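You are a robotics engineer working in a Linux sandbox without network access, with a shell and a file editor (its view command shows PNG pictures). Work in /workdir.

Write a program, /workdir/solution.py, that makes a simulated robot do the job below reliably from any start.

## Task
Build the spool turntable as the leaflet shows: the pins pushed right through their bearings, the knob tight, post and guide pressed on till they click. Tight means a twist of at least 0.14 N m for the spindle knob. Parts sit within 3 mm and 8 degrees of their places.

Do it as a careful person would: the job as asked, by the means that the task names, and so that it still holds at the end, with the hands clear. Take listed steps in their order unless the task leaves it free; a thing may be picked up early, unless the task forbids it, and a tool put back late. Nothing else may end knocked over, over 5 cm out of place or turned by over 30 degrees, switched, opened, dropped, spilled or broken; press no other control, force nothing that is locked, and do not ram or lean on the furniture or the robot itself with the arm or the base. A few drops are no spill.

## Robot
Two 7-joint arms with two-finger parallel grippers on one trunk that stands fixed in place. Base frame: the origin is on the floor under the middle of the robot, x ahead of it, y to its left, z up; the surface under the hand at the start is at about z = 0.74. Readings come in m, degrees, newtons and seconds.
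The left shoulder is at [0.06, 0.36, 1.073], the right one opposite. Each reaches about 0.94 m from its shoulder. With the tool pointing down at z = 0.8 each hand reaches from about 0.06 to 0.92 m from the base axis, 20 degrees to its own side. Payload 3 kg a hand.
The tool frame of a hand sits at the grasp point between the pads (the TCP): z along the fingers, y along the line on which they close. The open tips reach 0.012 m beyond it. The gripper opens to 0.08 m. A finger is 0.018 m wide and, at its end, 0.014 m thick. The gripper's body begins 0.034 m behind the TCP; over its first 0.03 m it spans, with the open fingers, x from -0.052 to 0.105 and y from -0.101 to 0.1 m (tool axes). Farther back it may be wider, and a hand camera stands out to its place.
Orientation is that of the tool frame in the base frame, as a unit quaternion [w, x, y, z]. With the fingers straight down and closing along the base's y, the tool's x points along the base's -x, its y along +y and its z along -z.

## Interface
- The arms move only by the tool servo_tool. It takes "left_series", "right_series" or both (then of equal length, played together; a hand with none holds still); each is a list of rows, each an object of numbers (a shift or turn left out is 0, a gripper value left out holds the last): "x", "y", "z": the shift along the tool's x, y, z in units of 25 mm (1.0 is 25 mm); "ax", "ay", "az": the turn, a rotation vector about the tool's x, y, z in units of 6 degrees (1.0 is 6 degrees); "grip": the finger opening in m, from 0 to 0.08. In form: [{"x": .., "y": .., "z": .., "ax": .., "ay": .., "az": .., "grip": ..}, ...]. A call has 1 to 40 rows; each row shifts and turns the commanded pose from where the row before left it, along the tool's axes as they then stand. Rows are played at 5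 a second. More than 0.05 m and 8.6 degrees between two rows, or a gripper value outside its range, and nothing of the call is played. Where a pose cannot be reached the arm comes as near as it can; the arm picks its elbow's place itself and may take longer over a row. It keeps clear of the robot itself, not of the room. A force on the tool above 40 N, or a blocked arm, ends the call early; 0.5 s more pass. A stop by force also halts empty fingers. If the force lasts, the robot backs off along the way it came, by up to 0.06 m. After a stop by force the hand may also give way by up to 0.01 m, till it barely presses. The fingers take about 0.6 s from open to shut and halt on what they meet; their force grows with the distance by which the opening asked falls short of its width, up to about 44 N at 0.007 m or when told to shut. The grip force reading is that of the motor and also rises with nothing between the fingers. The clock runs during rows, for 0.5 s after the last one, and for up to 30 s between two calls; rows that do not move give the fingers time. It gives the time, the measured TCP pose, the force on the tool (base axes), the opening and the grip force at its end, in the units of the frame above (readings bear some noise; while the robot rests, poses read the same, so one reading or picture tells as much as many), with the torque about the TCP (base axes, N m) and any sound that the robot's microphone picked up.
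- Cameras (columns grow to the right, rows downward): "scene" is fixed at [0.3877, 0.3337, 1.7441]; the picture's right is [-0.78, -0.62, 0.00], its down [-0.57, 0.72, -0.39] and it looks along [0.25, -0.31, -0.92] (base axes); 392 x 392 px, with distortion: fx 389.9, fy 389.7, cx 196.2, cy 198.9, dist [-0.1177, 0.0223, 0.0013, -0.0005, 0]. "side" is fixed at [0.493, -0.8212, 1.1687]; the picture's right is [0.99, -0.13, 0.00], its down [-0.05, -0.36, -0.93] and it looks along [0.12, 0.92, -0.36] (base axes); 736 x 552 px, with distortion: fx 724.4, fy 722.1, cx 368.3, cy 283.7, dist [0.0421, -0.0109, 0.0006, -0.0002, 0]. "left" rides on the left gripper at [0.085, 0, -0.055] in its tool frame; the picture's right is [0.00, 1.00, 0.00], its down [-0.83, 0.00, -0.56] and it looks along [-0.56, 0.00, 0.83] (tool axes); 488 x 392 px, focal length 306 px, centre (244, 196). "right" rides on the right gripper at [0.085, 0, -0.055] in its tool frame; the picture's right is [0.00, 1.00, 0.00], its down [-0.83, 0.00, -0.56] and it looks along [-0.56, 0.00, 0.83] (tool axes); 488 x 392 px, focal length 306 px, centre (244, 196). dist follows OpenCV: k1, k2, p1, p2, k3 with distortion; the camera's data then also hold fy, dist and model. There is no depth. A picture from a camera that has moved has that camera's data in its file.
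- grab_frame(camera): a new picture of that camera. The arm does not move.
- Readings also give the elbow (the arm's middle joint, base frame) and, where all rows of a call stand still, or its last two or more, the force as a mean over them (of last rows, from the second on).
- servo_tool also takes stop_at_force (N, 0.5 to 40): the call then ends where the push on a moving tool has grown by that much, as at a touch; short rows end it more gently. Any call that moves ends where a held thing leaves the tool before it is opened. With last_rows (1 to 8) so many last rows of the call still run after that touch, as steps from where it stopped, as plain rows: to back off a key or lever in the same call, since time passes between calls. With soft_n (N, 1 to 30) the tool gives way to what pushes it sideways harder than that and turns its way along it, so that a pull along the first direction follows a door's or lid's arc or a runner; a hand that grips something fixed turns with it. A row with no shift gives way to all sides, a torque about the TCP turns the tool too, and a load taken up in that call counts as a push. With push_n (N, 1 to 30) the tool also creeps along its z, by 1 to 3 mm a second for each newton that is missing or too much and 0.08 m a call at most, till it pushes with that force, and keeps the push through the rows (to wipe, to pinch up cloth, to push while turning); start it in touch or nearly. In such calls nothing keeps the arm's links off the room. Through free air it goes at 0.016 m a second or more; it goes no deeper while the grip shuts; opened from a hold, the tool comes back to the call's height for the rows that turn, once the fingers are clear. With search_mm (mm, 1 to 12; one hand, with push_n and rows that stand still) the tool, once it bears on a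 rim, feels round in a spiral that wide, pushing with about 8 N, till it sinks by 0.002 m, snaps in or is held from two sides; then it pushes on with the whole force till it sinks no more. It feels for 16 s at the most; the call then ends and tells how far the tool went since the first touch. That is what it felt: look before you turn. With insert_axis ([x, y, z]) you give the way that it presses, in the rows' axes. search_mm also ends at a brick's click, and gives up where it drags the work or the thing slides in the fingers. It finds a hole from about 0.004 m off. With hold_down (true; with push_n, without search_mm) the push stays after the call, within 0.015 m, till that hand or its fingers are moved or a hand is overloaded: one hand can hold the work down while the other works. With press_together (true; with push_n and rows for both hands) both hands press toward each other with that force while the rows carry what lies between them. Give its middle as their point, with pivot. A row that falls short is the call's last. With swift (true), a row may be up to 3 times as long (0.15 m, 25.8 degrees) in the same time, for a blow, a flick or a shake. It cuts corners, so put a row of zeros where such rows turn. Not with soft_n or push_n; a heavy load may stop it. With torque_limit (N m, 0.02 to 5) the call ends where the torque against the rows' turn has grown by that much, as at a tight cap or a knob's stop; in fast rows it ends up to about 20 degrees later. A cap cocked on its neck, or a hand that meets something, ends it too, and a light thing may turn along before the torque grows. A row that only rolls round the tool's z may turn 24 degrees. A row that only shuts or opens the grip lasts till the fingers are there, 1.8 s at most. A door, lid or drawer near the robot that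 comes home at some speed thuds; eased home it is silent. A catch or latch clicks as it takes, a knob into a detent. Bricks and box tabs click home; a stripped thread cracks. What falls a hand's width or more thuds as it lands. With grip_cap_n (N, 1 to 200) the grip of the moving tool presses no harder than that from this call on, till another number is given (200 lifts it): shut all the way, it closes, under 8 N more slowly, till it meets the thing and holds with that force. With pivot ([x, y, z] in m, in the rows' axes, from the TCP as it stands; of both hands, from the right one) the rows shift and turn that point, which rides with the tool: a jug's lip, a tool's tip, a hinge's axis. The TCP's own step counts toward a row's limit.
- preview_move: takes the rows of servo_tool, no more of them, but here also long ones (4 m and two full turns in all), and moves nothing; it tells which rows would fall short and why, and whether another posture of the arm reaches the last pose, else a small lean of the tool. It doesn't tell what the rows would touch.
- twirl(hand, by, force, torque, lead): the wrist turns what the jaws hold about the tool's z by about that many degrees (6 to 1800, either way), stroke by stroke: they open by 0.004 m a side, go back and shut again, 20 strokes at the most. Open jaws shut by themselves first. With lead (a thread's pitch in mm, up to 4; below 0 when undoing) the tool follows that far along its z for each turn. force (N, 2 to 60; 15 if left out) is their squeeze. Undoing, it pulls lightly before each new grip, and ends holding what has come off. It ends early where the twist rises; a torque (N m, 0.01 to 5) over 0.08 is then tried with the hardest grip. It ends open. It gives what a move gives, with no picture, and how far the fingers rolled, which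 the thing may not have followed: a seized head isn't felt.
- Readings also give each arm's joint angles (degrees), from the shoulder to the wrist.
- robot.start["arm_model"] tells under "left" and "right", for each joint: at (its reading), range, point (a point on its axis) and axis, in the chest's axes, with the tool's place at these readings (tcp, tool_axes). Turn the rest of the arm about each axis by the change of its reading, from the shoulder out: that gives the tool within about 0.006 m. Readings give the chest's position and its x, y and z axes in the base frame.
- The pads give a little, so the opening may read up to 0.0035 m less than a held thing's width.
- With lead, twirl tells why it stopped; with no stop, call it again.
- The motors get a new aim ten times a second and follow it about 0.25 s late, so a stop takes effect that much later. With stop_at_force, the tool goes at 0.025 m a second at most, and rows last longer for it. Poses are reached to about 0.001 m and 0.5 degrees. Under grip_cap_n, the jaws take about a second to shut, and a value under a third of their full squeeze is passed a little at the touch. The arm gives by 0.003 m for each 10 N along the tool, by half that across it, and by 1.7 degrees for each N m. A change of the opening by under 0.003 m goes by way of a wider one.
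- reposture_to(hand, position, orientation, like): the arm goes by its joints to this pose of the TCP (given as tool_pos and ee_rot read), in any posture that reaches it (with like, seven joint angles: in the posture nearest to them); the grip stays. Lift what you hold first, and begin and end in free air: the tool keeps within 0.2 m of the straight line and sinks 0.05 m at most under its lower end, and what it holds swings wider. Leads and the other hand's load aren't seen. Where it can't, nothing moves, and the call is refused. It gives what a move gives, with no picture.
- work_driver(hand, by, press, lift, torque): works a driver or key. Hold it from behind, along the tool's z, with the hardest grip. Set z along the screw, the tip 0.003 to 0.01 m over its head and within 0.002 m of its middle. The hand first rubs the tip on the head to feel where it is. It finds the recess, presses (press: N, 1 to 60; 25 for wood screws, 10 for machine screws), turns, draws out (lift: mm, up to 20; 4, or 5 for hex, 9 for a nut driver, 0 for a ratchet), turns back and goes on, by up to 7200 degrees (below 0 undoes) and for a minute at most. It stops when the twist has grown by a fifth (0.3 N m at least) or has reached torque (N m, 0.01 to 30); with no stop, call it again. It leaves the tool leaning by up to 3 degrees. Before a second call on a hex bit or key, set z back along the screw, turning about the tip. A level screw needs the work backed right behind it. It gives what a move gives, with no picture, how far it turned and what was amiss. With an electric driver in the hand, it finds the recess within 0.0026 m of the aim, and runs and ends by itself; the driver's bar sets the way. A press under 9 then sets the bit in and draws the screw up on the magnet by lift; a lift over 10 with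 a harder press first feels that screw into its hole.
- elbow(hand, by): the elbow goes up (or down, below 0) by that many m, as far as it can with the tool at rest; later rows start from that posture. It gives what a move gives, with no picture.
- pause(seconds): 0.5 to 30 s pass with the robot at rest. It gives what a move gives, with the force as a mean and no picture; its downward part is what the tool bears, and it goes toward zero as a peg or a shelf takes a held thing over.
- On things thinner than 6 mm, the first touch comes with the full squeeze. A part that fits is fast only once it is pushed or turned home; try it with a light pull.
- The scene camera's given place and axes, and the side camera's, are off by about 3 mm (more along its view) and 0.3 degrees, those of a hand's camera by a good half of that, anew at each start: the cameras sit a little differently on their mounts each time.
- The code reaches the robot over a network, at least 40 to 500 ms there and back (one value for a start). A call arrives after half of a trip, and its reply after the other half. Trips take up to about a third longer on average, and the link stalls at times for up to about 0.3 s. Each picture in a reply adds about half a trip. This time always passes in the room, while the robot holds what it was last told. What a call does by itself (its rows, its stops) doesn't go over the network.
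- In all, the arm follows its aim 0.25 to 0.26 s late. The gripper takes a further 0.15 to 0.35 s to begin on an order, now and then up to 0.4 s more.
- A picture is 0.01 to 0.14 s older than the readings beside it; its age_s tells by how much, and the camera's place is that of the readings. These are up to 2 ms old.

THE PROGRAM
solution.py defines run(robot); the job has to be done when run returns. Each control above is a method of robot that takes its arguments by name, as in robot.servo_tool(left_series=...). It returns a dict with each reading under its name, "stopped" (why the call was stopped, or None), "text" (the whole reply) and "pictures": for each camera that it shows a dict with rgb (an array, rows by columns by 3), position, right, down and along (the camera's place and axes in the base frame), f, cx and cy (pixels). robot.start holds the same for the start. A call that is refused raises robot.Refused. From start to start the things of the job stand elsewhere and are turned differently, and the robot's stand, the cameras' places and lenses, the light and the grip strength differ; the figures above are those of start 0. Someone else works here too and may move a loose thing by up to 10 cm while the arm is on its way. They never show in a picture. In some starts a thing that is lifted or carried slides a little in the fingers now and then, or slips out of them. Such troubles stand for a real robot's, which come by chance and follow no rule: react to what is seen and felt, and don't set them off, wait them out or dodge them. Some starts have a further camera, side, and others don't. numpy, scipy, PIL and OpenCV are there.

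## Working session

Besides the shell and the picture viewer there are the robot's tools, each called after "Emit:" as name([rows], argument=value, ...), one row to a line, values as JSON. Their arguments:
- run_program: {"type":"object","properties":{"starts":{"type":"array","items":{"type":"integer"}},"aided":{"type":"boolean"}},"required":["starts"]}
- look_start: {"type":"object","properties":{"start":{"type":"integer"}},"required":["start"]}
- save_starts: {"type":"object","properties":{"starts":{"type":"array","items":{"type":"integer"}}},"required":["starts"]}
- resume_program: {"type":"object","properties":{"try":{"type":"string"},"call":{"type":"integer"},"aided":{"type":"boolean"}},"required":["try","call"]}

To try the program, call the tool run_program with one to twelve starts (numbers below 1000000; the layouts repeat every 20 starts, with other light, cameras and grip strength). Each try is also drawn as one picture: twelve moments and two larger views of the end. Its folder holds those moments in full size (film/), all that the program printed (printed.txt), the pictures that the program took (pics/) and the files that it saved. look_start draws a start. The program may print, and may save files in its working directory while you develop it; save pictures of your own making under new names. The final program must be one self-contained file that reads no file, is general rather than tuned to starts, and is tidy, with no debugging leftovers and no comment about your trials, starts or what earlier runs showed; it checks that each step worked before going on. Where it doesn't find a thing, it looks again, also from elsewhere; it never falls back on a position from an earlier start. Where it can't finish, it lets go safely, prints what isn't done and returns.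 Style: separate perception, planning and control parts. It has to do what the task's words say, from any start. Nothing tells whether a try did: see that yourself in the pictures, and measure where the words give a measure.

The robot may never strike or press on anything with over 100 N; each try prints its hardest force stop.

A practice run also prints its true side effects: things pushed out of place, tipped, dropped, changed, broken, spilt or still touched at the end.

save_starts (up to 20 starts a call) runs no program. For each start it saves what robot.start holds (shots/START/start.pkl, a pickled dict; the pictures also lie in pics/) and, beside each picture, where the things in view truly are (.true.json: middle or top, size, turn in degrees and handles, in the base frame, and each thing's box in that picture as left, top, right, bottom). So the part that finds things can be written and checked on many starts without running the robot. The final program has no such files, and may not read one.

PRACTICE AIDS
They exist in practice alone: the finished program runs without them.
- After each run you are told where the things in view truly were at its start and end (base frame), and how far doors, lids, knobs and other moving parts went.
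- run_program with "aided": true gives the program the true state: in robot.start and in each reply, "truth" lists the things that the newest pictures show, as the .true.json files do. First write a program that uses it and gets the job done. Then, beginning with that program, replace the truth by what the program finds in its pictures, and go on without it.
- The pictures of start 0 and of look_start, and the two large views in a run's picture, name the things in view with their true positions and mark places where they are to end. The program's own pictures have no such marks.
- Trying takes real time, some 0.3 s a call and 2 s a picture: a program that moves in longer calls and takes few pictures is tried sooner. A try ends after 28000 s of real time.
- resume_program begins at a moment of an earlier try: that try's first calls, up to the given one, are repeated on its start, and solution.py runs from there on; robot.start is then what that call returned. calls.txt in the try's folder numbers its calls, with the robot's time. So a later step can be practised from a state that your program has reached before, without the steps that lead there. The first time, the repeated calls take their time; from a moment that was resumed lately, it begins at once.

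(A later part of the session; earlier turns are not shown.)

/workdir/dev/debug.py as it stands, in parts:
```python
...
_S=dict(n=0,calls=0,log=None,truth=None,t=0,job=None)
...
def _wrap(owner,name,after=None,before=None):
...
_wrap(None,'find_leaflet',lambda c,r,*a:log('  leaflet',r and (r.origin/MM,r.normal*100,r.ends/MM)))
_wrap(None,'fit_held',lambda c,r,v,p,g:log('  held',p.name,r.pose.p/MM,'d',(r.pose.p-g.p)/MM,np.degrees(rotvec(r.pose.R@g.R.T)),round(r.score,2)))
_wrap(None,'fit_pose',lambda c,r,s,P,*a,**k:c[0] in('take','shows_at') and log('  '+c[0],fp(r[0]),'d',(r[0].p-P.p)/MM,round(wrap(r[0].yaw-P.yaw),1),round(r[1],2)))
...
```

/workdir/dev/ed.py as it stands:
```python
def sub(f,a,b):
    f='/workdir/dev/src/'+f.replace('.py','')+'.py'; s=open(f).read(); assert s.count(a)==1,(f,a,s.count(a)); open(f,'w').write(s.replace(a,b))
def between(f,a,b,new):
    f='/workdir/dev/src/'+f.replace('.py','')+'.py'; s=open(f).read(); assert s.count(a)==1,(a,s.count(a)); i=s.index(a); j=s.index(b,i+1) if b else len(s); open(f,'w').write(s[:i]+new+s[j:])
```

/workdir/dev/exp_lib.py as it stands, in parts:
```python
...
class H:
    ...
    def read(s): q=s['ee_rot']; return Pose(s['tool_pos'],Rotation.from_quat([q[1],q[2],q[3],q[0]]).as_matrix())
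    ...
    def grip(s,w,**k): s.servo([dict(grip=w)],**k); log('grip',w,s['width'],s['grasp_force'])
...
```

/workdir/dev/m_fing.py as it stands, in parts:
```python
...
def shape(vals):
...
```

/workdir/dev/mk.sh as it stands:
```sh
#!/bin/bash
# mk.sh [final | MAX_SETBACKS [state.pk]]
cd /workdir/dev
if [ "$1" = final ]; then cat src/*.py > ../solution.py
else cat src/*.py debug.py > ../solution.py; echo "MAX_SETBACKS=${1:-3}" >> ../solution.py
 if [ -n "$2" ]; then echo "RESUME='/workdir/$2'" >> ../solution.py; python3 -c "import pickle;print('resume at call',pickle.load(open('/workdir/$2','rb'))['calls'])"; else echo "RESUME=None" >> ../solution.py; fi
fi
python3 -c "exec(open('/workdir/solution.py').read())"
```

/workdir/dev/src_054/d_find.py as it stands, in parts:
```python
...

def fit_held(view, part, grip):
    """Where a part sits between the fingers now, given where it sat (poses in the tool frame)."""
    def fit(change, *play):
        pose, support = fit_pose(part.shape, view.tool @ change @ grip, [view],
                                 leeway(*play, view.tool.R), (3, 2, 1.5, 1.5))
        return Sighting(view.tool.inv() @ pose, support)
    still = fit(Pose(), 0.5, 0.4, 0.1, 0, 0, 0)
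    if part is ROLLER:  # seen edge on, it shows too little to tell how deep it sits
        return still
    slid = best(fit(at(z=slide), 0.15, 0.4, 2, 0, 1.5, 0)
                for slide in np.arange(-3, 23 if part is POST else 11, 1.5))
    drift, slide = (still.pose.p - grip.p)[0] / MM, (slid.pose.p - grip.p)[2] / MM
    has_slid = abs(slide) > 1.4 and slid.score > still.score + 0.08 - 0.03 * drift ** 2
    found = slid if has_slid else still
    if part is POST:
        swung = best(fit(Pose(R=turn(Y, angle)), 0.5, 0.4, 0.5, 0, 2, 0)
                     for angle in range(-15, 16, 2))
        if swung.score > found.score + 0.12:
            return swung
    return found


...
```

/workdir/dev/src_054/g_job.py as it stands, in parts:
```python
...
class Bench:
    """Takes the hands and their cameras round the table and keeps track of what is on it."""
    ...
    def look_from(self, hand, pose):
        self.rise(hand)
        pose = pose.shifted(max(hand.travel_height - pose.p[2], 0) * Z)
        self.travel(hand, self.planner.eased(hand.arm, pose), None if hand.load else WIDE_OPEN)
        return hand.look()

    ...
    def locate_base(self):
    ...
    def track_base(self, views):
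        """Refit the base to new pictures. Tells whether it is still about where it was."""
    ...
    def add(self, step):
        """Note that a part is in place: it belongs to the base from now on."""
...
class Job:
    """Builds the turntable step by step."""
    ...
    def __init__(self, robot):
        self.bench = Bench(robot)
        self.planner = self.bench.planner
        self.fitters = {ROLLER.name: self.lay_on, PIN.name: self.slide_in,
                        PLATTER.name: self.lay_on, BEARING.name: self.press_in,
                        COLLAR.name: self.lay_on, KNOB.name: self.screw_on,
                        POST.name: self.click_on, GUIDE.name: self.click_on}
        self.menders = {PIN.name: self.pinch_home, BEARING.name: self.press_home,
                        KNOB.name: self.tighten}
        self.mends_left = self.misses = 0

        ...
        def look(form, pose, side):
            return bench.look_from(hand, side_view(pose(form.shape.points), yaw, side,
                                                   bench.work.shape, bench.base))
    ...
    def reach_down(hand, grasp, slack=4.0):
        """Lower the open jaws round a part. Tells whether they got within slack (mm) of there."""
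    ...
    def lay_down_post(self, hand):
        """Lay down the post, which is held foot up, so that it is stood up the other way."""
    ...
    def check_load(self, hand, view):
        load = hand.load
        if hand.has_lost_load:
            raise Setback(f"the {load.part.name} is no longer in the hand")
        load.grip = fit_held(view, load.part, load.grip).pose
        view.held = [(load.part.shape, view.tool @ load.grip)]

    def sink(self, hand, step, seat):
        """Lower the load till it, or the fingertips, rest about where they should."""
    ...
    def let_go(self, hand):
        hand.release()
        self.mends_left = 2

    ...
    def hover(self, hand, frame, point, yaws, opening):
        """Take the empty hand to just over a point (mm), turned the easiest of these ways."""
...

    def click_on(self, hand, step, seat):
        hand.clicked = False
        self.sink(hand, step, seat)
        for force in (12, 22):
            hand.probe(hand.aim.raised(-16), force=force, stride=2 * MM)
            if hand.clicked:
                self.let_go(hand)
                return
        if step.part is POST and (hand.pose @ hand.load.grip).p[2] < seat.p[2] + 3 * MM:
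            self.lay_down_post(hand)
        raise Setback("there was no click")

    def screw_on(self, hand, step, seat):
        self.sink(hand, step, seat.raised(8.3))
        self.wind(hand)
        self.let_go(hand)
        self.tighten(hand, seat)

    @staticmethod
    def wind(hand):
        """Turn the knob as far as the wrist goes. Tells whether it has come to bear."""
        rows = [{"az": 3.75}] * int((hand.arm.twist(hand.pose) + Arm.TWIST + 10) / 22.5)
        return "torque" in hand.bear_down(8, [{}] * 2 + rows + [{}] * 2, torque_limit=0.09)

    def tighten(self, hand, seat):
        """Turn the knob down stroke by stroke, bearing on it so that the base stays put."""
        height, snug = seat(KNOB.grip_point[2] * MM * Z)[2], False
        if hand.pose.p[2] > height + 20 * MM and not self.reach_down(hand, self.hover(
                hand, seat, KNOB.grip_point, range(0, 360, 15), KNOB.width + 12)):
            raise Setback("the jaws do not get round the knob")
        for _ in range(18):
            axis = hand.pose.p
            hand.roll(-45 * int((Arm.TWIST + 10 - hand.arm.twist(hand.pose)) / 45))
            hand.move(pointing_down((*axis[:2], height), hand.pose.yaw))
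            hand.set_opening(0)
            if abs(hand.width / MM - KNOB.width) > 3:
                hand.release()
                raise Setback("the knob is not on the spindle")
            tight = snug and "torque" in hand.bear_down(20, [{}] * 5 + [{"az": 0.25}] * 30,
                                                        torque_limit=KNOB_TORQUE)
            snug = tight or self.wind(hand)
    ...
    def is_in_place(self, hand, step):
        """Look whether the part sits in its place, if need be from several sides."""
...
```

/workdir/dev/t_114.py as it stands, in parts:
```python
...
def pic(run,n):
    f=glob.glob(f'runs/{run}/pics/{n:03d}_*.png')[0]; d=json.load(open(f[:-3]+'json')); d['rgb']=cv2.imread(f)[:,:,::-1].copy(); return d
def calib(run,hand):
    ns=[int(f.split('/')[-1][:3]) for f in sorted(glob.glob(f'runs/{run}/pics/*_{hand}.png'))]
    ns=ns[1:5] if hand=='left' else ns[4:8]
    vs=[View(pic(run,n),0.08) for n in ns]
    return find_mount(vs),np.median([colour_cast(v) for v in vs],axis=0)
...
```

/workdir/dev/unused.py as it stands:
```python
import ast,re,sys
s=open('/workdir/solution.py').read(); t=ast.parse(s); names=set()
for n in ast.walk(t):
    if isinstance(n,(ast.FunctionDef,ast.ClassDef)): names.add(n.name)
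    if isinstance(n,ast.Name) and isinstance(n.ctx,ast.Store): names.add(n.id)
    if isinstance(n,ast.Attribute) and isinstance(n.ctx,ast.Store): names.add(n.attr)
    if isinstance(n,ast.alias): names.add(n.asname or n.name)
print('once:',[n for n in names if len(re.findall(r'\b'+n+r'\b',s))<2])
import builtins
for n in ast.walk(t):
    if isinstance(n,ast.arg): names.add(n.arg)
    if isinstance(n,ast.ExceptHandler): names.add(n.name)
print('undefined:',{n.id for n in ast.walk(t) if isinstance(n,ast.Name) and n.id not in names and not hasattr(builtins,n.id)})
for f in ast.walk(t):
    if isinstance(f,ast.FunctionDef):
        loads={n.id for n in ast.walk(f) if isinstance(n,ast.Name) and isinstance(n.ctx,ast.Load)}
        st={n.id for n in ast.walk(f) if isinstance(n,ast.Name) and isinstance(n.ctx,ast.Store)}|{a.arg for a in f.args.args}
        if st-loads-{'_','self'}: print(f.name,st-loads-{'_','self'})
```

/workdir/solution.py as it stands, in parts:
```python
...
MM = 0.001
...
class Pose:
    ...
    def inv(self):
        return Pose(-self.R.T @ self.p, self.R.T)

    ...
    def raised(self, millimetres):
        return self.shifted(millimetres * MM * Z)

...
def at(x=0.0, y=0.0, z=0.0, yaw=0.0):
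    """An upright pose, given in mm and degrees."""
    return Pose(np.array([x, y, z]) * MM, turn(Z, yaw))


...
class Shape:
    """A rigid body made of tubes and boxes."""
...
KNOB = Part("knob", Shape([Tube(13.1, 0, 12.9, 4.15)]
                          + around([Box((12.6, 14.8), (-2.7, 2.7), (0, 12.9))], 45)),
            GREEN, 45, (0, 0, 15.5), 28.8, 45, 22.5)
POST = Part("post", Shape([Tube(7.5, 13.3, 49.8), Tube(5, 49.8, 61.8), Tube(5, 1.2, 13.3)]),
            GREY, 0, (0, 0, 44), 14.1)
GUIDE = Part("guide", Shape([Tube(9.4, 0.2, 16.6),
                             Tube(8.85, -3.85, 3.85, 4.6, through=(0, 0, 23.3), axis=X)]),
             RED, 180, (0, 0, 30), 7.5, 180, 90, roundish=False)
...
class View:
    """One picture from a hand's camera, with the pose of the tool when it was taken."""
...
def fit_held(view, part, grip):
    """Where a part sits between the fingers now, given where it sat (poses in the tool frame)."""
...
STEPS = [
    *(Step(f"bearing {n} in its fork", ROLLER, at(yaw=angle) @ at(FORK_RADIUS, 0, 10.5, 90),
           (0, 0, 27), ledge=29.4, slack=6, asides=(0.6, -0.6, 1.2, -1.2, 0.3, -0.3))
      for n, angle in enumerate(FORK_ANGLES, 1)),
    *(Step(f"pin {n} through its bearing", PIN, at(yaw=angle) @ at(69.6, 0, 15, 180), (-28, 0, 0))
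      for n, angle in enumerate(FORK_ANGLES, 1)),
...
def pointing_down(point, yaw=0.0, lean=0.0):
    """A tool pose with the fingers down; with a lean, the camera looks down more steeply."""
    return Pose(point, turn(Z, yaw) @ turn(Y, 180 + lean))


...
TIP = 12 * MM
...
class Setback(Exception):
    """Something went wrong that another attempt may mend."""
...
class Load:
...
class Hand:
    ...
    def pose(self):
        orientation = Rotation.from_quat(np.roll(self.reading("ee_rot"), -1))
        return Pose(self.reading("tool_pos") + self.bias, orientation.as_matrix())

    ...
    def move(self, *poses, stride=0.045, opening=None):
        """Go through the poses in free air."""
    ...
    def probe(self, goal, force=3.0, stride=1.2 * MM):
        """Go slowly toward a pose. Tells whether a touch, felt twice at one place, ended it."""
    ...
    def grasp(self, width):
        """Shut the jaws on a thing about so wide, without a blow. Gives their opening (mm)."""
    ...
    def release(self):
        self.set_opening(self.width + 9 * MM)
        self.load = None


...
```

View /workdir/v/b.png

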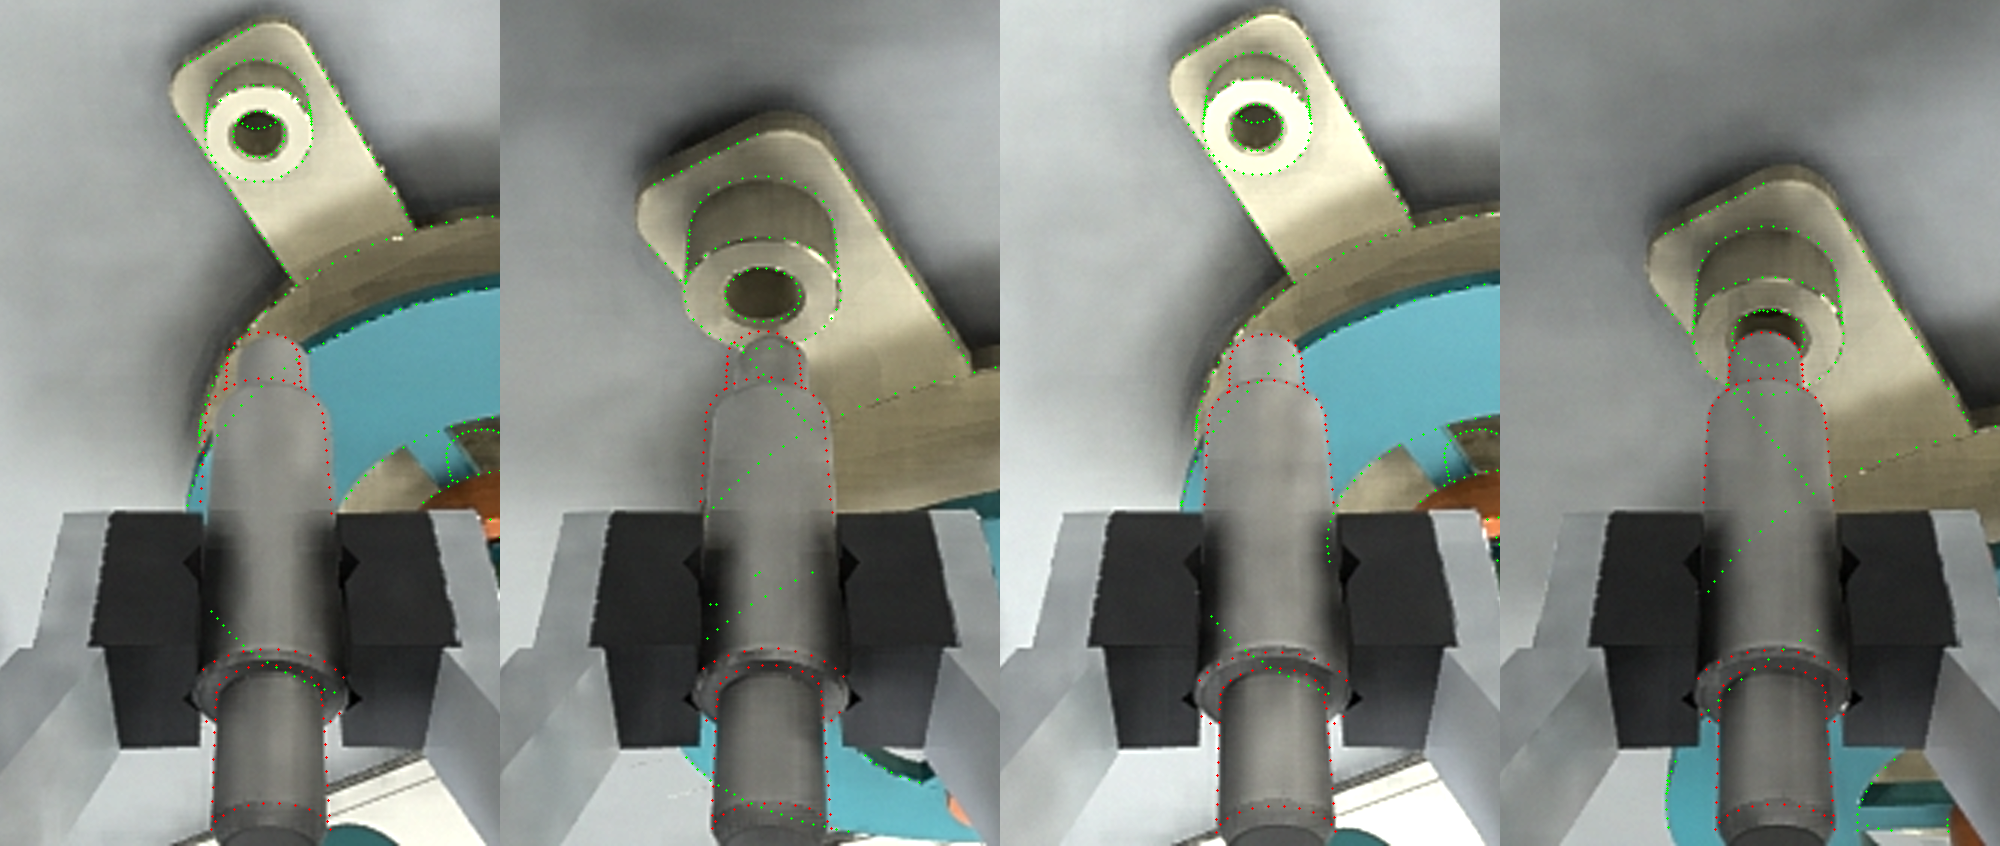

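```bash
cd /workdir && cat > dev/t_swing.py <<'EOF'
import sys
src=open('dev/t_114.py').read().split("if __name__")[0]; exec(src)
from multiprocessing import Pool
def job(a):
    run,hand,ns=a; m,c=calib(run,hand); out=[]
    for n in ns:
        v=View(pic(run,n),.0145,m,c); r=[]
        for dx,z in ((0,44),(0,43),(0.8,43.5),(-0.8,43.5),(0,45),(1.5,44.5)):
            h=fit_held(v,POST,pointing_down(at(dx,0,z).p).inv())
            r.append(f"{np.degrees(np.arcsin(h.pose.z[0])):4.0f}d x{h.pose.p[0]/MM:4.1f} y{h.pose.p[1]/MM:4.1f} z{h.pose.p[2]/MM:.0f} {h.score:.2f}")
        out.append(f"{run[9:]:>3} {n} "+'|'.join(r))
    return '\n'.join(out)
jobs=[('054_start114','left',(494,497,603,606)),('054_start114','left',(512,514,519))]
for run in sorted(glob.glob('runs/054_*')+glob.glob('runs/050_*')):
    run=run[5:]
    if run=='054_start114': continue
    fs=[f.split('/')[-1] for f in sorted(glob.glob(f'runs/{run}/pics/*.png'))][-9:-7]
    jobs.append((run,fs[0][4:-4],[int(f[:3]) for f in fs]))
with Pool(4) as p: print('\n'.join(p.map(job,jobs)))
EOF
nproc; time OMP_NUM_THREADS=1 python3 dev/t_swing.py solution.py
```

```text
2
114 494    0d x 0.4 y-0.3 z44 0.44|   0d x 0.3 y-0.3 z43 0.46| -14d x12.0 y-0.3 z42 0.58|   0d x-0.5 y-0.4 z44 0.52|  -0d x-0.2 y-0.3 z45 0.48| -11d x10.0 y-0.4 z43 0.56
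114 497    0d x 0.3 y-0.3 z44 0.46|   0d x 0.2 y-0.3 z43 0.49| -13d x10.7 y-0.3 z42 0.58| -13d x10.7 y-0.3 z42 0.60|  -0d x-0.1 y-0.3 z45 0.54|  -1d x 1.5 y 0.5 z42 0.66
114 603   -0d x-0.0 y 0.0 z44 0.67|   0d x 0.6 y 0.0 z43 0.72|  -0d x 0.6 y-0.0 z43 0.74|   0d x-0.1 y 0.1 z44 0.69|  -0d x-0.5 y 0.1 z45 0.73|   2d x-0.7 y 0.0 z45 0.80
114 606    0d x 0.3 y-0.0 z44 0.68|   0d x 0.7 y-0.0 z43 0.80|  -0d x 0.7 y-0.0 z44 0.71|   0d x-0.1 y 0.0 z44 0.70|  -0d x-0.5 y 0.0 z45 0.74|  -0d x 1.5 y-0.1 z43 0.77
114 512   16d x-11.8 y 0.1 z42 0.59|  15d x-11.3 y 0.0 z41 0.58|  15d x-10.7 y 0.1 z42 0.54|  16d x-12.1 y 0.0 z42 0.64|  -0d x-0.0 y 0.3 z47 0.36|   0d x 1.8 y 0.2 z45 0.33
114 514   16d x-12.0 y 0.0 z42 0.56|  16d x-11.4 y 0.0 z41 0.58|   9d x-6.2 y 0.1 z43 0.54|  16d x-12.0 y 0.0 z42 0.57|  15d x-12.0 y 0.1 z43 0.54|  13d x-8.7 y 0.1 z44 0.47
114 519   16d x-11.7 y 0.1 z42 0.53|  16d x-11.4 y-0.1 z41 0.61|  11d x-7.4 y 0.1 z43 0.50|  16d x-12.2 y-0.2 z42 0.65|   9d x-7.2 y 0.2 z44 0.46|   0d x 1.7 y 0.1 z45 0.34
 80 463   -0d x 0.3 y 0.2 z44 0.55|   1d x-0.0 y 0.2 z45 0.67|  -0d x 1.0 y 0.2 z44 0.55|   0d x-0.8 y 0.3 z46 0.68|   0d x 0.2 y 0.2 z45 0.64|   0d x 0.8 y 0.2 z44 0.57
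 80 466   -0d x 0.2 y 0.2 z44 0.55|  -1d x-0.0 y 0.2 z45 0.60|  -0d x 0.9 y 0.0 z43 0.55|  -1d x-0.8 y 0.3 z46 0.64|   0d x 0.3 y 0.0 z45 0.61|  -0d x 1.2 y-0.0 z45 0.55
 81 500   -0d x-0.5 y 0.0 z44 0.61|   0d x 0.2 y 0.1 z43 0.56|  -0d x 0.0 y 0.1 z43 0.53|   0d x-0.2 y 0.1 z44 0.56|   2d x-2.1 y 0.0 z45 0.68|  -0d x 1.5 y 0.1 z42 0.55
 81 503   -0d x-0.5 y 0.0 z44 0.63|   0d x 0.3 y 0.1 z43 0.52|  -0d x 0.1 y-0.0 z43 0.59|   0d x-0.2 y-0.0 z44 0.59|   0d x-0.8 y 0.1 z45 0.57|  -1d x 1.5 y 0.2 z42 0.55
 82 458   -0d x 0.4 y-0.0 z44 0.77|  -1d x 0.0 y-0.0 z45 0.78|  -0d x 1.1 y-0.0 z44 0.77|   0d x-0.8 y 0.0 z46 0.75|   0d x 0.1 y-0.0 z45 0.67|   1d x 0.3 y-0.0 z45 0.79
 82 461   -0d x 0.5 y-0.0 z44 0.79|  -1d x 0.0 y-0.1 z45 0.84|   0d x 1.1 y-0.0 z44 0.83|   1d x-0.8 y-0.0 z46 0.80|   0d x-0.0 y-0.0 z45 0.75|   2d x-0.5 y-0.0 z45 0.81
 83 462    0d x-0.2 y 0.0 z44 0.52|  -0d x 0.0 y 0.0 z43 0.61|  -1d x 0.8 y 0.0 z42 0.55|  -0d x-0.7 y 0.0 z43 0.61|  -0d x-0.0 y 0.1 z43 0.61|  -0d x 0.6 y 0.1 z44 0.47
 83 465    0d x-0.0 y 0.2 z44 0.53|   0d x-0.0 y 0.1 z43 0.68|  -2d x 0.8 y 0.1 z42 0.65|   0d x-0.8 y 0.1 z44 0.64|  -0d x-0.0 y 0.1 z43 0.67|  -0d x 0.7 y 0.2 z44 0.56
 84 497   -0d x-0.2 y-0.0 z44 0.79|   0d x 0.5 y-0.1 z43 0.80|  -0d x 0.3 y-0.1 z43 0.76|  -0d x-0.3 y-0.1 z44 0.73|  -0d x-0.8 y-0.0 z45 0.80|  -2d x 1.5 y-0.0 z42 0.74
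 84 500   -0d x-0.1 y-0.1 z44 0.75|   0d x 0.4 y-0.1 z43 0.77|  -0d x 0.4 y-0.1 z43 0.71|   1d x-0.9 y-0.0 z45 0.81|  -0d x-0.8 y-0.0 z45 0.80|  -0d x 1.4 y-0.1 z42 0.75
 85 459   -0d x-0.5 y-0.1 z44 0.64|   0d x 0.1 y 0.0 z43 0.70|   3d x-1.2 y-0.1 z44 0.75|   0d x-0.7 y 0.1 z44 0.77|  -0d x-0.0 y-0.1 z43 0.72|   2d x 1.5 y-0.2 z41 0.77
 85 462   -0d x-0.5 y 0.0 z44 0.75|   0d x 0.1 y 0.0 z43 0.74|  -0d x-0.0 y 0.0 z43 0.66|  -0d x-0.6 y 0.0 z44 0.76|  -0d x-0.0 y 0.0 z43 0.76|   1d x 1.5 y-0.1 z41 0.65
 86 621   -0d x-0.1 y 0.1 z44 0.45|   0d x 0.6 y 0.1 z43 0.54|  -0d x 0.5 y 0.1 z43 0.44|   0d x-0.2 y 0.2 z44 0.51|   0d x 0.2 y 0.1 z45 0.33|  -1d x 1.5 y 0.1 z42 0.51
 86 624   -0d x 0.1 y 0.1 z44 0.42|   0d x 0.6 y 0.1 z43 0.52|  -0d x 0.5 y 0.1 z43 0.42|   0d x-0.2 y 0.2 z44 0.49|  -5d x 3.7 y 0.1 z45 0.43|  -1d x 1.5 y 0.1 z42 0.53
 87 463   -0d x-1.2 y-0.1 z44 0.71|  -0d x-0.7 y-0.1 z43 0.66|   1d x 0.8 y-0.2 z41 0.63|   0d x-1.1 y-0.1 z44 0.67|  -0d x-0.0 y-0.1 z42 0.69|   1d x 1.4 y-0.3 z41 0.54
 87 466   -0d x-1.2 y-0.0 z44 0.71|  -0d x-0.7 y 0.0 z43 0.65|   2d x-1.7 y 0.0 z44 0.71|   0d x-1.1 y-0.0 z44 0.66|  -0d x-0.0 y 0.0 z42 0.67|   1d x 1.5 y 0.2 z41 0.50
 88 448    2d x-2.3 y 0.1 z44 0.54|  -0d x-0.5 y 0.1 z43 0.37|   2d x-1.7 y 0.2 z44 0.60|  -0d x-1.2 y 0.1 z43 0.44|   1d x-0.0 y 0.2 z42 0.41|  -4d x 3.7 y-0.1 z45 0.46
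 88 451    2d x-2.2 y 0.1 z44 0.58|  -0d x-0.8 y 0.1 z43 0.49|   2d x-1.6 y 0.2 z44 0.54|  -0d x-1.2 y 0.1 z43 0.51|  -1d x-0.0 y-0.0 z47 0.46| -10d x 8.6 y-0.0 z44 0.48
 89 480    0d x 0.7 y-0.3 z44 0.67|  -1d x 0.0 y-0.3 z45 0.64|   0d x 1.3 y-0.3 z44 0.66|  -0d x-0.8 y-0.3 z46 0.59|  -0d x-0.0 y-0.4 z45 0.63|   0d x 1.4 y 0.0 z45 0.48
 89 483    0d x 0.4 y 0.1 z44 0.61|  -1d x-0.0 y-0.1 z45 0.67|   0d x 1.0 y 0.1 z44 0.59|  -1d x-0.8 y-0.0 z46 0.67|  -0d x-0.4 y-0.0 z45 0.61|   0d x 1.6 y 0.1 z45 0.57
110 463   -0d x-0.1 y-0.0 z44 0.70|   0d x 0.9 y 0.1 z43 0.75|  -0d x 0.5 y 0.0 z43 0.77|   0d x 0.2 y-0.0 z44 0.76|  -0d x-0.3 y-0.0 z45 0.75|   0d x 1.5 y 0.1 z43 0.74
110 466   -1d x 0.6 y-0.0 z44 0.77|   0d x 0.9 y-0.0 z43 0.72|  -0d x 0.5 y-0.0 z43 0.73|   0d x 0.2 y-0.1 z44 0.70|  -0d x-0.3 y-0.1 z45 0.72|  -0d x 0.5 y-0.0 z44 0.75
111 495   -0d x-0.2 y-0.0 z44 0.66|   0d x 0.6 y-0.0 z43 0.67|  -0d x 0.2 y-0.0 z43 0.65|   0d x-0.2 y-0.0 z44 0.72|  -0d x-0.7 y-0.0 z45 0.69|  -2d x 1.5 y-0.1 z42 0.66
111 498   -0d x-0.6 y-0.1 z44 0.68|   0d x 0.6 y-0.0 z43 0.65|  -0d x 0.2 y-0.0 z43 0.63|   0d x-0.3 y-0.1 z44 0.66|  -0d x-0.7 y-0.0 z45 0.70|  -0d x 1.4 y-0.1 z43 0.61
112 489   -0d x 0.2 y 0.2 z44 0.50|   1d x-0.0 y 0.3 z45 0.62|  -0d x 1.0 y 0.3 z43 0.57|   0d x-0.8 y 0.1 z46 0.59|   0d x 0.1 y 0.1 z45 0.57|  -0d x 1.1 y-0.1 z44 0.50
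112 492    0d x 0.6 y 0.2 z44 0.50|  -0d x 0.0 y 0.2 z45 0.62|  -0d x 1.0 y 0.2 z43 0.56|  -0d x-0.8 y 0.1 z46 0.61|   0d x 0.2 y 0.2 z45 0.65|   0d x 1.0 y 0.1 z44 0.59
113 471   -0d x-0.5 y-0.2 z44 0.55|   0d x 0.3 y-0.0 z43 0.55|  -0d x 0.1 y-0.2 z43 0.56|   0d x-0.3 y-0.0 z44 0.64|   0d x-0.0 y-0.1 z43 0.61|   2d x-1.1 y-0.1 z44 0.66
113 474   -0d x-0.4 y-0.0 z44 0.56|   0d x 0.3 y-0.0 z43 0.53|  -0d x 0.2 y-0.0 z43 0.55|   0d x-0.2 y-0.0 z44 0.55|  -0d x-0.5 y 0.0 z45 0.55|  -3d x 4.1 y 0.1 z45 0.62
115 483   -1d x 0.0 y-0.1 z42 0.80|   0d x-0.3 y-0.1 z43 0.77|  -0d x 0.1 y-0.1 z43 0.65|  -0d x-1.0 y-0.1 z43 0.80|  -1d x 0.0 y-0.1 z42 0.79|  -1d x 1.5 y-0.1 z42 0.60
115 486   -1d x-0.0 y-0.0 z42 0.72|   0d x-0.4 y-0.1 z43 0.77|  -0d x 0.8 y-0.0 z41 0.68|  -0d x-1.1 y-0.0 z43 0.75|  -1d x-0.0 y-0.0 z42 0.71|  -1d x 1.5 y-0.0 z43 0.59
116 457    0d x-0.3 y-0.0 z44 0.65|  -0d x-0.2 y-0.0 z43 0.66|   1d x-0.4 y 0.0 z44 0.68|  -0d x-0.7 y-0.0 z44 0.67|  -0d x-0.0 y-0.0 z43 0.69|   0d x 1.5 y 0.0 z42 0.58
116 460    0d x-0.3 y 0.0 z44 0.70|  -0d x 0.1 y 0.0 z43 0.67|   0d x 0.5 y 0.0 z44 0.57|  -0d x-0.5 y 0.1 z44 0.69|  -0d x-0.8 y 0.0 z45 0.61|   0d x 1.4 y 0.0 z42 0.59
117 451    0d x-0.2 y 0.0 z44 0.73|  -0d x-0.2 y 0.0 z43 0.66|   0d x 0.5 y 0.1 z44 0.69|  -1d x 0.0 y 0.0 z43 0.72|  -0d x-0.7 y 0.0 z45 0.73|  -0d x 1.5 y 0.1 z42 0.66
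117 454   -0d x-0.2 y 0.0 z44 0.72|  -0d x 0.2 y 0.0 z43 0.67|   0d x 0.5 y 0.0 z44 0.71|  -1d x 0.2 y 0.0 z44 0.75|  -0d x-0.8 y 0.0 z45 0.74|  -0d x 1.5 y 0.1 z42 0.70
118 461   -0d x-0.5 y-0.0 z44 0.74|   0d x 0.3 y-0.0 z43 0.77|  -0d x 0.1 y-0.0 z43 0.80|   0d x-0.1 y-0.0 z44 0.77|   1d x-0.1 y-0.0 z43 0.84|  -0d x 1.5 y-0.1 z42 0.81
118 464   -0d x-0.5 y 0.0 z44 0.74|   0d x 0.2 y-0.0 z43 0.77|  -0d x 0.1 y-0.0 z43 0.76|   0d x-0.1 y-0.0 z44 0.75|  -1d x 0.0 y-0.0 z43 0.80|  -0d x 1.5 y-0.0 z42 0.84
119 501   -0d x-0.6 y-0.1 z44 0.43|   3d x-2.3 y 0.0 z43 0.65|  -0d x 0.2 y-0.0 z43 0.45|   3d x-3.0 y-0.0 z44 0.65|  -0d x-0.0 y-0.0 z42 0.51|  -1d x 1.5 y 0.0 z43 0.43
119 504   -0d x-0.0 y 0.0 z42 0.56|   3d x-2.3 y 0.0 z43 0.66|  -0d x 0.3 y 0.0 z43 0.48|   3d x-3.0 y-0.0 z44 0.68|   1d x-0.0 y 0.1 z43 0.55|  -0d x 1.5 y 0.1 z43 0.48
real	0m35.952s
user	1m10.088s
sys	0m0.607s
```

```bash
cd /workdir && cat > /tmp/e.py <<'EOF'
exec(open('dev/ed.py').read())
sub('d_find.py','def fit_held(view, part, grip):','def fit_held(view, part, grip, was_knocked):')
sub('d_find.py','''    if part is POST:
        swung''','''    if part is POST and was_knocked:
        swung''')
sub('g_job.py','fit_held(view, load.part, load.grip).pose','fit_held(view, load.part, load.grip, load.failures > 0).pose')
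sub('g_job.py','''                        KNOB.name: self.tighten}
''','''                        KNOB.name: self.tighten,
                        POST.name: functools.partial(self.press_top, POST),
                        GUIDE.name: functools.partial(self.press_top, GUIDE)}
''')
between('g_job.py','    def click_on(self','    def screw_on(self','''    def click_on(self, hand, step, seat):
        """Press the part on. If that fails with the part caught in the work, it is let go there."""
        try:
            self.press_till_click(hand, step, seat)
        except Setback:
            is_down = hand.pose(hand.load.grip.p)[2] < seat.p[2] + 3 * MM
            if hand.clicked or self.is_caught(hand):
                self.let_go(hand)
            elif step.part is POST and is_down and self.bench.troubled:
                self.lay_down_post(hand)
            raise
        self.let_go(hand)

    def press_till_click(self, hand, step, seat):
        hand.clicked = False
        self.sink(hand, step, seat)
        for force in (12, 22):
            hand.probe(hand.aim.raised(-16), force=force, stride=2 * MM)
            if hand.clicked:
                return
        raise Setback("there was no click")

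    def is_caught(self, hand):
        """Lift the load a little and look whether the work comes along. If so, set it back."""
        low = hand.aim
        hand.move(low.raised(20), stride=3 * MM)
        view = hand.look()
        self.check_load(hand, view)
        if self.bench.track_base([view]):
            return False
        hand.probe(low, force=6, stride=2 * MM)
        return True

    def press_top(self, part, hand, seat):
        """Push on the top of a part with the fingers shut, till it has clicked."""
        height = (part.shape.points[:, 2].max() + TIP) / MM - 5
        hand.probe(self.hover(hand, seat, (0, 0, height), range(0, 360, 15), 2), force=12)
        hand.move(hand.aim.raised(15))
        if not hand.clicked:
            raise Setback("there was no click")

''')
EOF
python3 /tmp/e.py
cat > dev/x_res3.py <<'EOF'

import collections
_gb=Bench.get_bearings
def _gb2(b):
    for st in STEPS[:11]: b.add(st)
    ts=b.take_stock
    def t(p): ts(p); b.leads=collections.defaultdict(list,b.leads)
    b.take_stock=t; _gb(b)
    j=_S['job']; h=b.hands[1]; full=b.work
    b.track_base([b.look_from(h,pointing_down(b.base.p))]); seat=b.base@STEPS[10].seat
    b.work=replace(full,shape=Shape(full.shape.solids[:-3]))
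    g=j.hover(h,seat,POST.grip_point,(90,270,60,120,240,300),26); j.reach_down(h,g); h.grasp(POST.width)
    h.load=Load(POST,pointing_down(at(0,0,44).p).inv(),seat)
    print('latched post caught:',j.is_caught(h)); h.probe(g,force=6); h.release(); b.locate_base()
    h.clicked=True; j.press_top(POST,h,b.base@STEPS[10].seat); print('post in place',j.is_in_place(h,STEPS[10])); b.work=full
Bench.get_bearings=_gb2
_ptc=Job.press_till_click; _n=[0]
def _p2(j,h,step,seat):
    _n[0]+=1; h.clicked=False
    if _n[0]==1: h.probe((seat@h.load.grip.inv()).raised(9)); raise Setback('injected, not caught')
    _ptc(j,h,step,seat); raise Setback('injected, after the click')
Job.press_till_click=_p2
_wrap(Job,'is_caught',lambda c,r,*a:print('is_caught',r))
EOF
dev/mk.sh 4; cat dev/x_res3.py >> solution.py; python3 -c "exec(open('solution.py').read())"
```

```text
(no output)
```

Emit:
resume_program(try="052_start90", call=446)

```text
start 90: the program ran to its end; ended at 1039 s after 36 calls; force stops 0; side effects: tt post is still touched; tt knob does not stay where it was left; tt roller1 does not stay where it was left; tt collar does not stay where it was left; tt roller0 does not stay where it was left; tt pin2 does not stay where it was left; picture: runs/055_start90/film.png
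truly, at the start (base frame, m): turntable base middle [0.697, -0.007, 0.772], turned -91.0 degrees; ball bearing middle [0.699, 0.394, 0.757], turned 2.0 degrees; axle pin middle [0.609, 0.39, 0.753], turned -178.0 degrees; ball bearing middle [0.701, 0.339, 0.757], turned 2.0 degrees; axle pin middle [0.611, 0.335, 0.753], turned -178.0 degrees; ball bearing middle [0.704, 0.284, 0.757], turned 2.0 degrees; axle pin middle [0.614, 0.28, 0.753], turned -178.0 degrees; spool platter middle [0.626, -0.244, 0.756], turned -85.0 degrees; ball bearing middle [0.653, 0.223, 0.749], turned 44.0 degrees; spool collar middle [0.807, -0.368, 0.747], turned -5.0 degrees; spindle knob middle [0.52, -0.088, 0.746], turned -119.0 degrees; guide post middle [0.709, 0.199, 0.777], turned -88.0 degrees; filament guide middle [0.554, 0.035, 0.756], turned -31.0 degrees; platter tray middle [0.63, -0.289, 0.746], turned -85.0 degrees; bearing tray middle [0.645, 0.292, 0.748], turned -88.0 degrees; turntable leaflet middle [0.94, 0.001, 0.873], turned -98.0 degrees
truly, at the end (base frame, m): turntable base middle [0.665, 0.007, 0.787], turned -83.0 degrees; axle pin middle [0.614, 0.0, 0.775], turned 130.0 degrees; spool platter middle [0.661, 0.038, 0.795], turned -77.0 degrees; spool collar middle [0.661, 0.038, 0.797], turned 77.0 degrees; spindle knob middle [0.66, 0.038, 0.814], turned 89.0 degrees; guide post middle [0.676, -0.084, 0.8], turned -126.0 degrees; filament guide middle [0.554, 0.035, 0.756], turned -31.0 degrees; platter tray middle [0.63, -0.289, 0.746], turned -85.0 degrees; turntable leaflet middle [0.94, 0.001, 0.873], turned -98.0 degrees; printed pulley middle [0.548, -0.68, 0.753], turned -90.0 degrees; bearing tray middle [0.645, 0.29, 0.748], turned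 -88.0 degrees; printed cube middle [0.548, -0.77, 0.757], turned -82.0 degrees; cable clip packet middle [0.648, -0.675, 0.753], turned -86.0 degrees
)
    ~~~~~~~~~~~~~~~^^^^^^^^^^^^
  File "solution.py", line 1784, in check_load
    load.grip = fit_held(view, load.part, load.grip, load.failures > 0).pose
                ~~~~~~~~^^^^^^^^^^^^^^^^^^^^^^^^^^^^^^^^^^^^^^^^^^^^^^^
  File "solution.py", line 1990, in w
    if after: after(c,r,*a,**k)
              ~~~~~^^^^^^^^^^^^
TypeError: <lambda>() takes 5 positional arguments but 6 were given
```

```bash
cd /workdir && sed -i "s/lambda c,r,v,p,g:log('  held'/lambda c,r,v,p,g,k:log('  held'/" dev/debug.py && dev/mk.sh 4; cat dev/x_res3.py >> solution.py; python3 -c "exec(open('solution.py').read())"
```

```text
(no output)
```

Emit:
resume_program(try="052_start90", call=446)

```text
start 90: the program ran to its end; ended at 1249 s after 94 calls; force stops 0; side effects: none; picture: runs/056_start90/film.png
truly, at the start (base frame, m): turntable base middle [0.697, -0.007, 0.772], turned -91.0 degrees; ball bearing middle [0.699, 0.394, 0.757], turned 2.0 degrees; axle pin middle [0.609, 0.39, 0.753], turned -178.0 degrees; ball bearing middle [0.701, 0.339, 0.757], turned 2.0 degrees; axle pin middle [0.611, 0.335, 0.753], turned -178.0 degrees; ball bearing middle [0.704, 0.284, 0.757], turned 2.0 degrees; axle pin middle [0.614, 0.28, 0.753], turned -178.0 degrees; spool platter middle [0.626, -0.244, 0.756], turned -85.0 degrees; ball bearing middle [0.653, 0.223, 0.749], turned 44.0 degrees; spool collar middle [0.807, -0.368, 0.747], turned -5.0 degrees; spindle knob middle [0.52, -0.088, 0.746], turned -119.0 degrees; guide post middle [0.709, 0.199, 0.777], turned -88.0 degrees; filament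 guide middle [0.554, 0.035, 0.756], turned -31.0 degrees; platter tray middle [0.63, -0.289, 0.746], turned -85.0 degrees; bearing tray middle [0.645, 0.292, 0.748], turned -88.0 degrees; turntable leaflet middle [0.94, 0.001, 0.873], turned -98.0 degrees
truly, at the end (base frame, m): turntable base middle [0.666, 0.008, 0.772], turned -84.0 degrees; axle pin middle [0.717, 0.014, 0.762], turned -114.0 degrees; axle pin middle [0.615, 0.003, 0.762], turned 126.0 degrees; spool platter middle [0.663, 0.038, 0.782], turned -78.0 degrees; spool collar middle [0.663, 0.039, 0.784], turned 76.0 degrees; spindle knob middle [0.663, 0.038, 0.801], turned 88.0 degrees; guide post middle [0.676, -0.083, 0.78], turned -127.0 degrees; filament guide middle [0.676, -0.083, 0.815], turned 97.0 degrees; printed pulley middle [0.548, -0.68, 0.753], turned -90.0 degrees; printed cube middle [0.548, -0.77, 0.757], turned -82.0 degrees; green wiping cloth middle [0.606, 0.732, 0.763], its own corners [[0.567, 0.837, 0.742], [0.571, 0.749, 0.741], [0.671, 0.653, 0.741], [0.578, 0.778, 0.764]], 18% lying open; cable clip packet middle [0.648, -0.675, 0.753], turned -86.0 degrees
is_caught True
latched post caught: True
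post in place True
is_caught False
guide clicked onto the post: injected, not caught.
guide clicked onto the post: injected, after the click.
The turntable is built.
```

```bash
cd /workdir && grep -A2 "move<is_caught" runs/056_start90/log.txt | cut -c1-130; grep "probe<press_top\|probe<is_caught" runs/056_start90/log.txt | cut -c1-150; dev/mk.sh final && python3 dev/unused.py; awk 'length>100' solution.py; grep -n "open(\|pickle\|imwrite\|truth\|fit_held(" solution.py; cp solution.py dev/final_057.py; cp -r dev/src dev/src_057; md5sum solution.py
```

```text
35   . l move<is_caught 7   [676.3 -83.2 811.8]|-22 F [-0.3  0.1 -4.1] Tz -0.03 w 13.9 32 t 1045 
36   held post [-0.5  0.3 44. ] d [-0.5  0.3 -0. ] [ 0.  0. -0.] 0.42
36   follow [657.6  37.1 740. ]|-81 d [-0.6 -0.4 -0. ] 0.3 0.31
--
69   . l move<is_caught 7   [678.5 -83.2 856.8]|7 F [0.7 0.  0.4] Tz 0.02 w 7.8 32 t 1140 
70   held guide [-0.1  0.1 29.7] d [ 0. -0. -0.] [-0. -0. -0.] 0.84
70   follow [664.5  38.1 740. ]|-83 d [0.3 0.  0. ] -0.0 0.68
37   > l probe<is_caught 10 {'stop_at_force': 6}  [675.6 -83.7 792.6]|-22 F [ 1.2 -2.8  0.1] Tz -0.08 w 13.8 32 t 1049 
44   > l probe<press_top 19 {'stop_at_force': 12} STOP [680.4 -83.1 823.2]|-23 F [0.  0.3 0.2] Tz 0.03 w 2.2 0 t 1093 
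45   > l probe<press_top 7 {'stop_at_force': 12} STOP [680.4 -83.2 823.2]|-23 F [ 0.5 -0.2  0.9] Tz 0.02 w 2.4 0 t 1096 
90   > l probe<press_top 18 {'stop_at_force': 12}  [678.  -81.5 842.7]|-24 F [-1.7  1.2  7.1] Tz -0.03 w 2.4 0 t 1240 
once: ['__matmul__', '__call__']
undefined: set()
edges {'eye'}
edges {'eye'}
blocks {'grow', 'direction'}
750:def fit_held(view, part, grip, was_knocked):
1784:        load.grip = fit_held(view, load.part, load.grip, load.failures > 0).pose
058fe88a57f783a26df760eaffc017a2  solution.py
```

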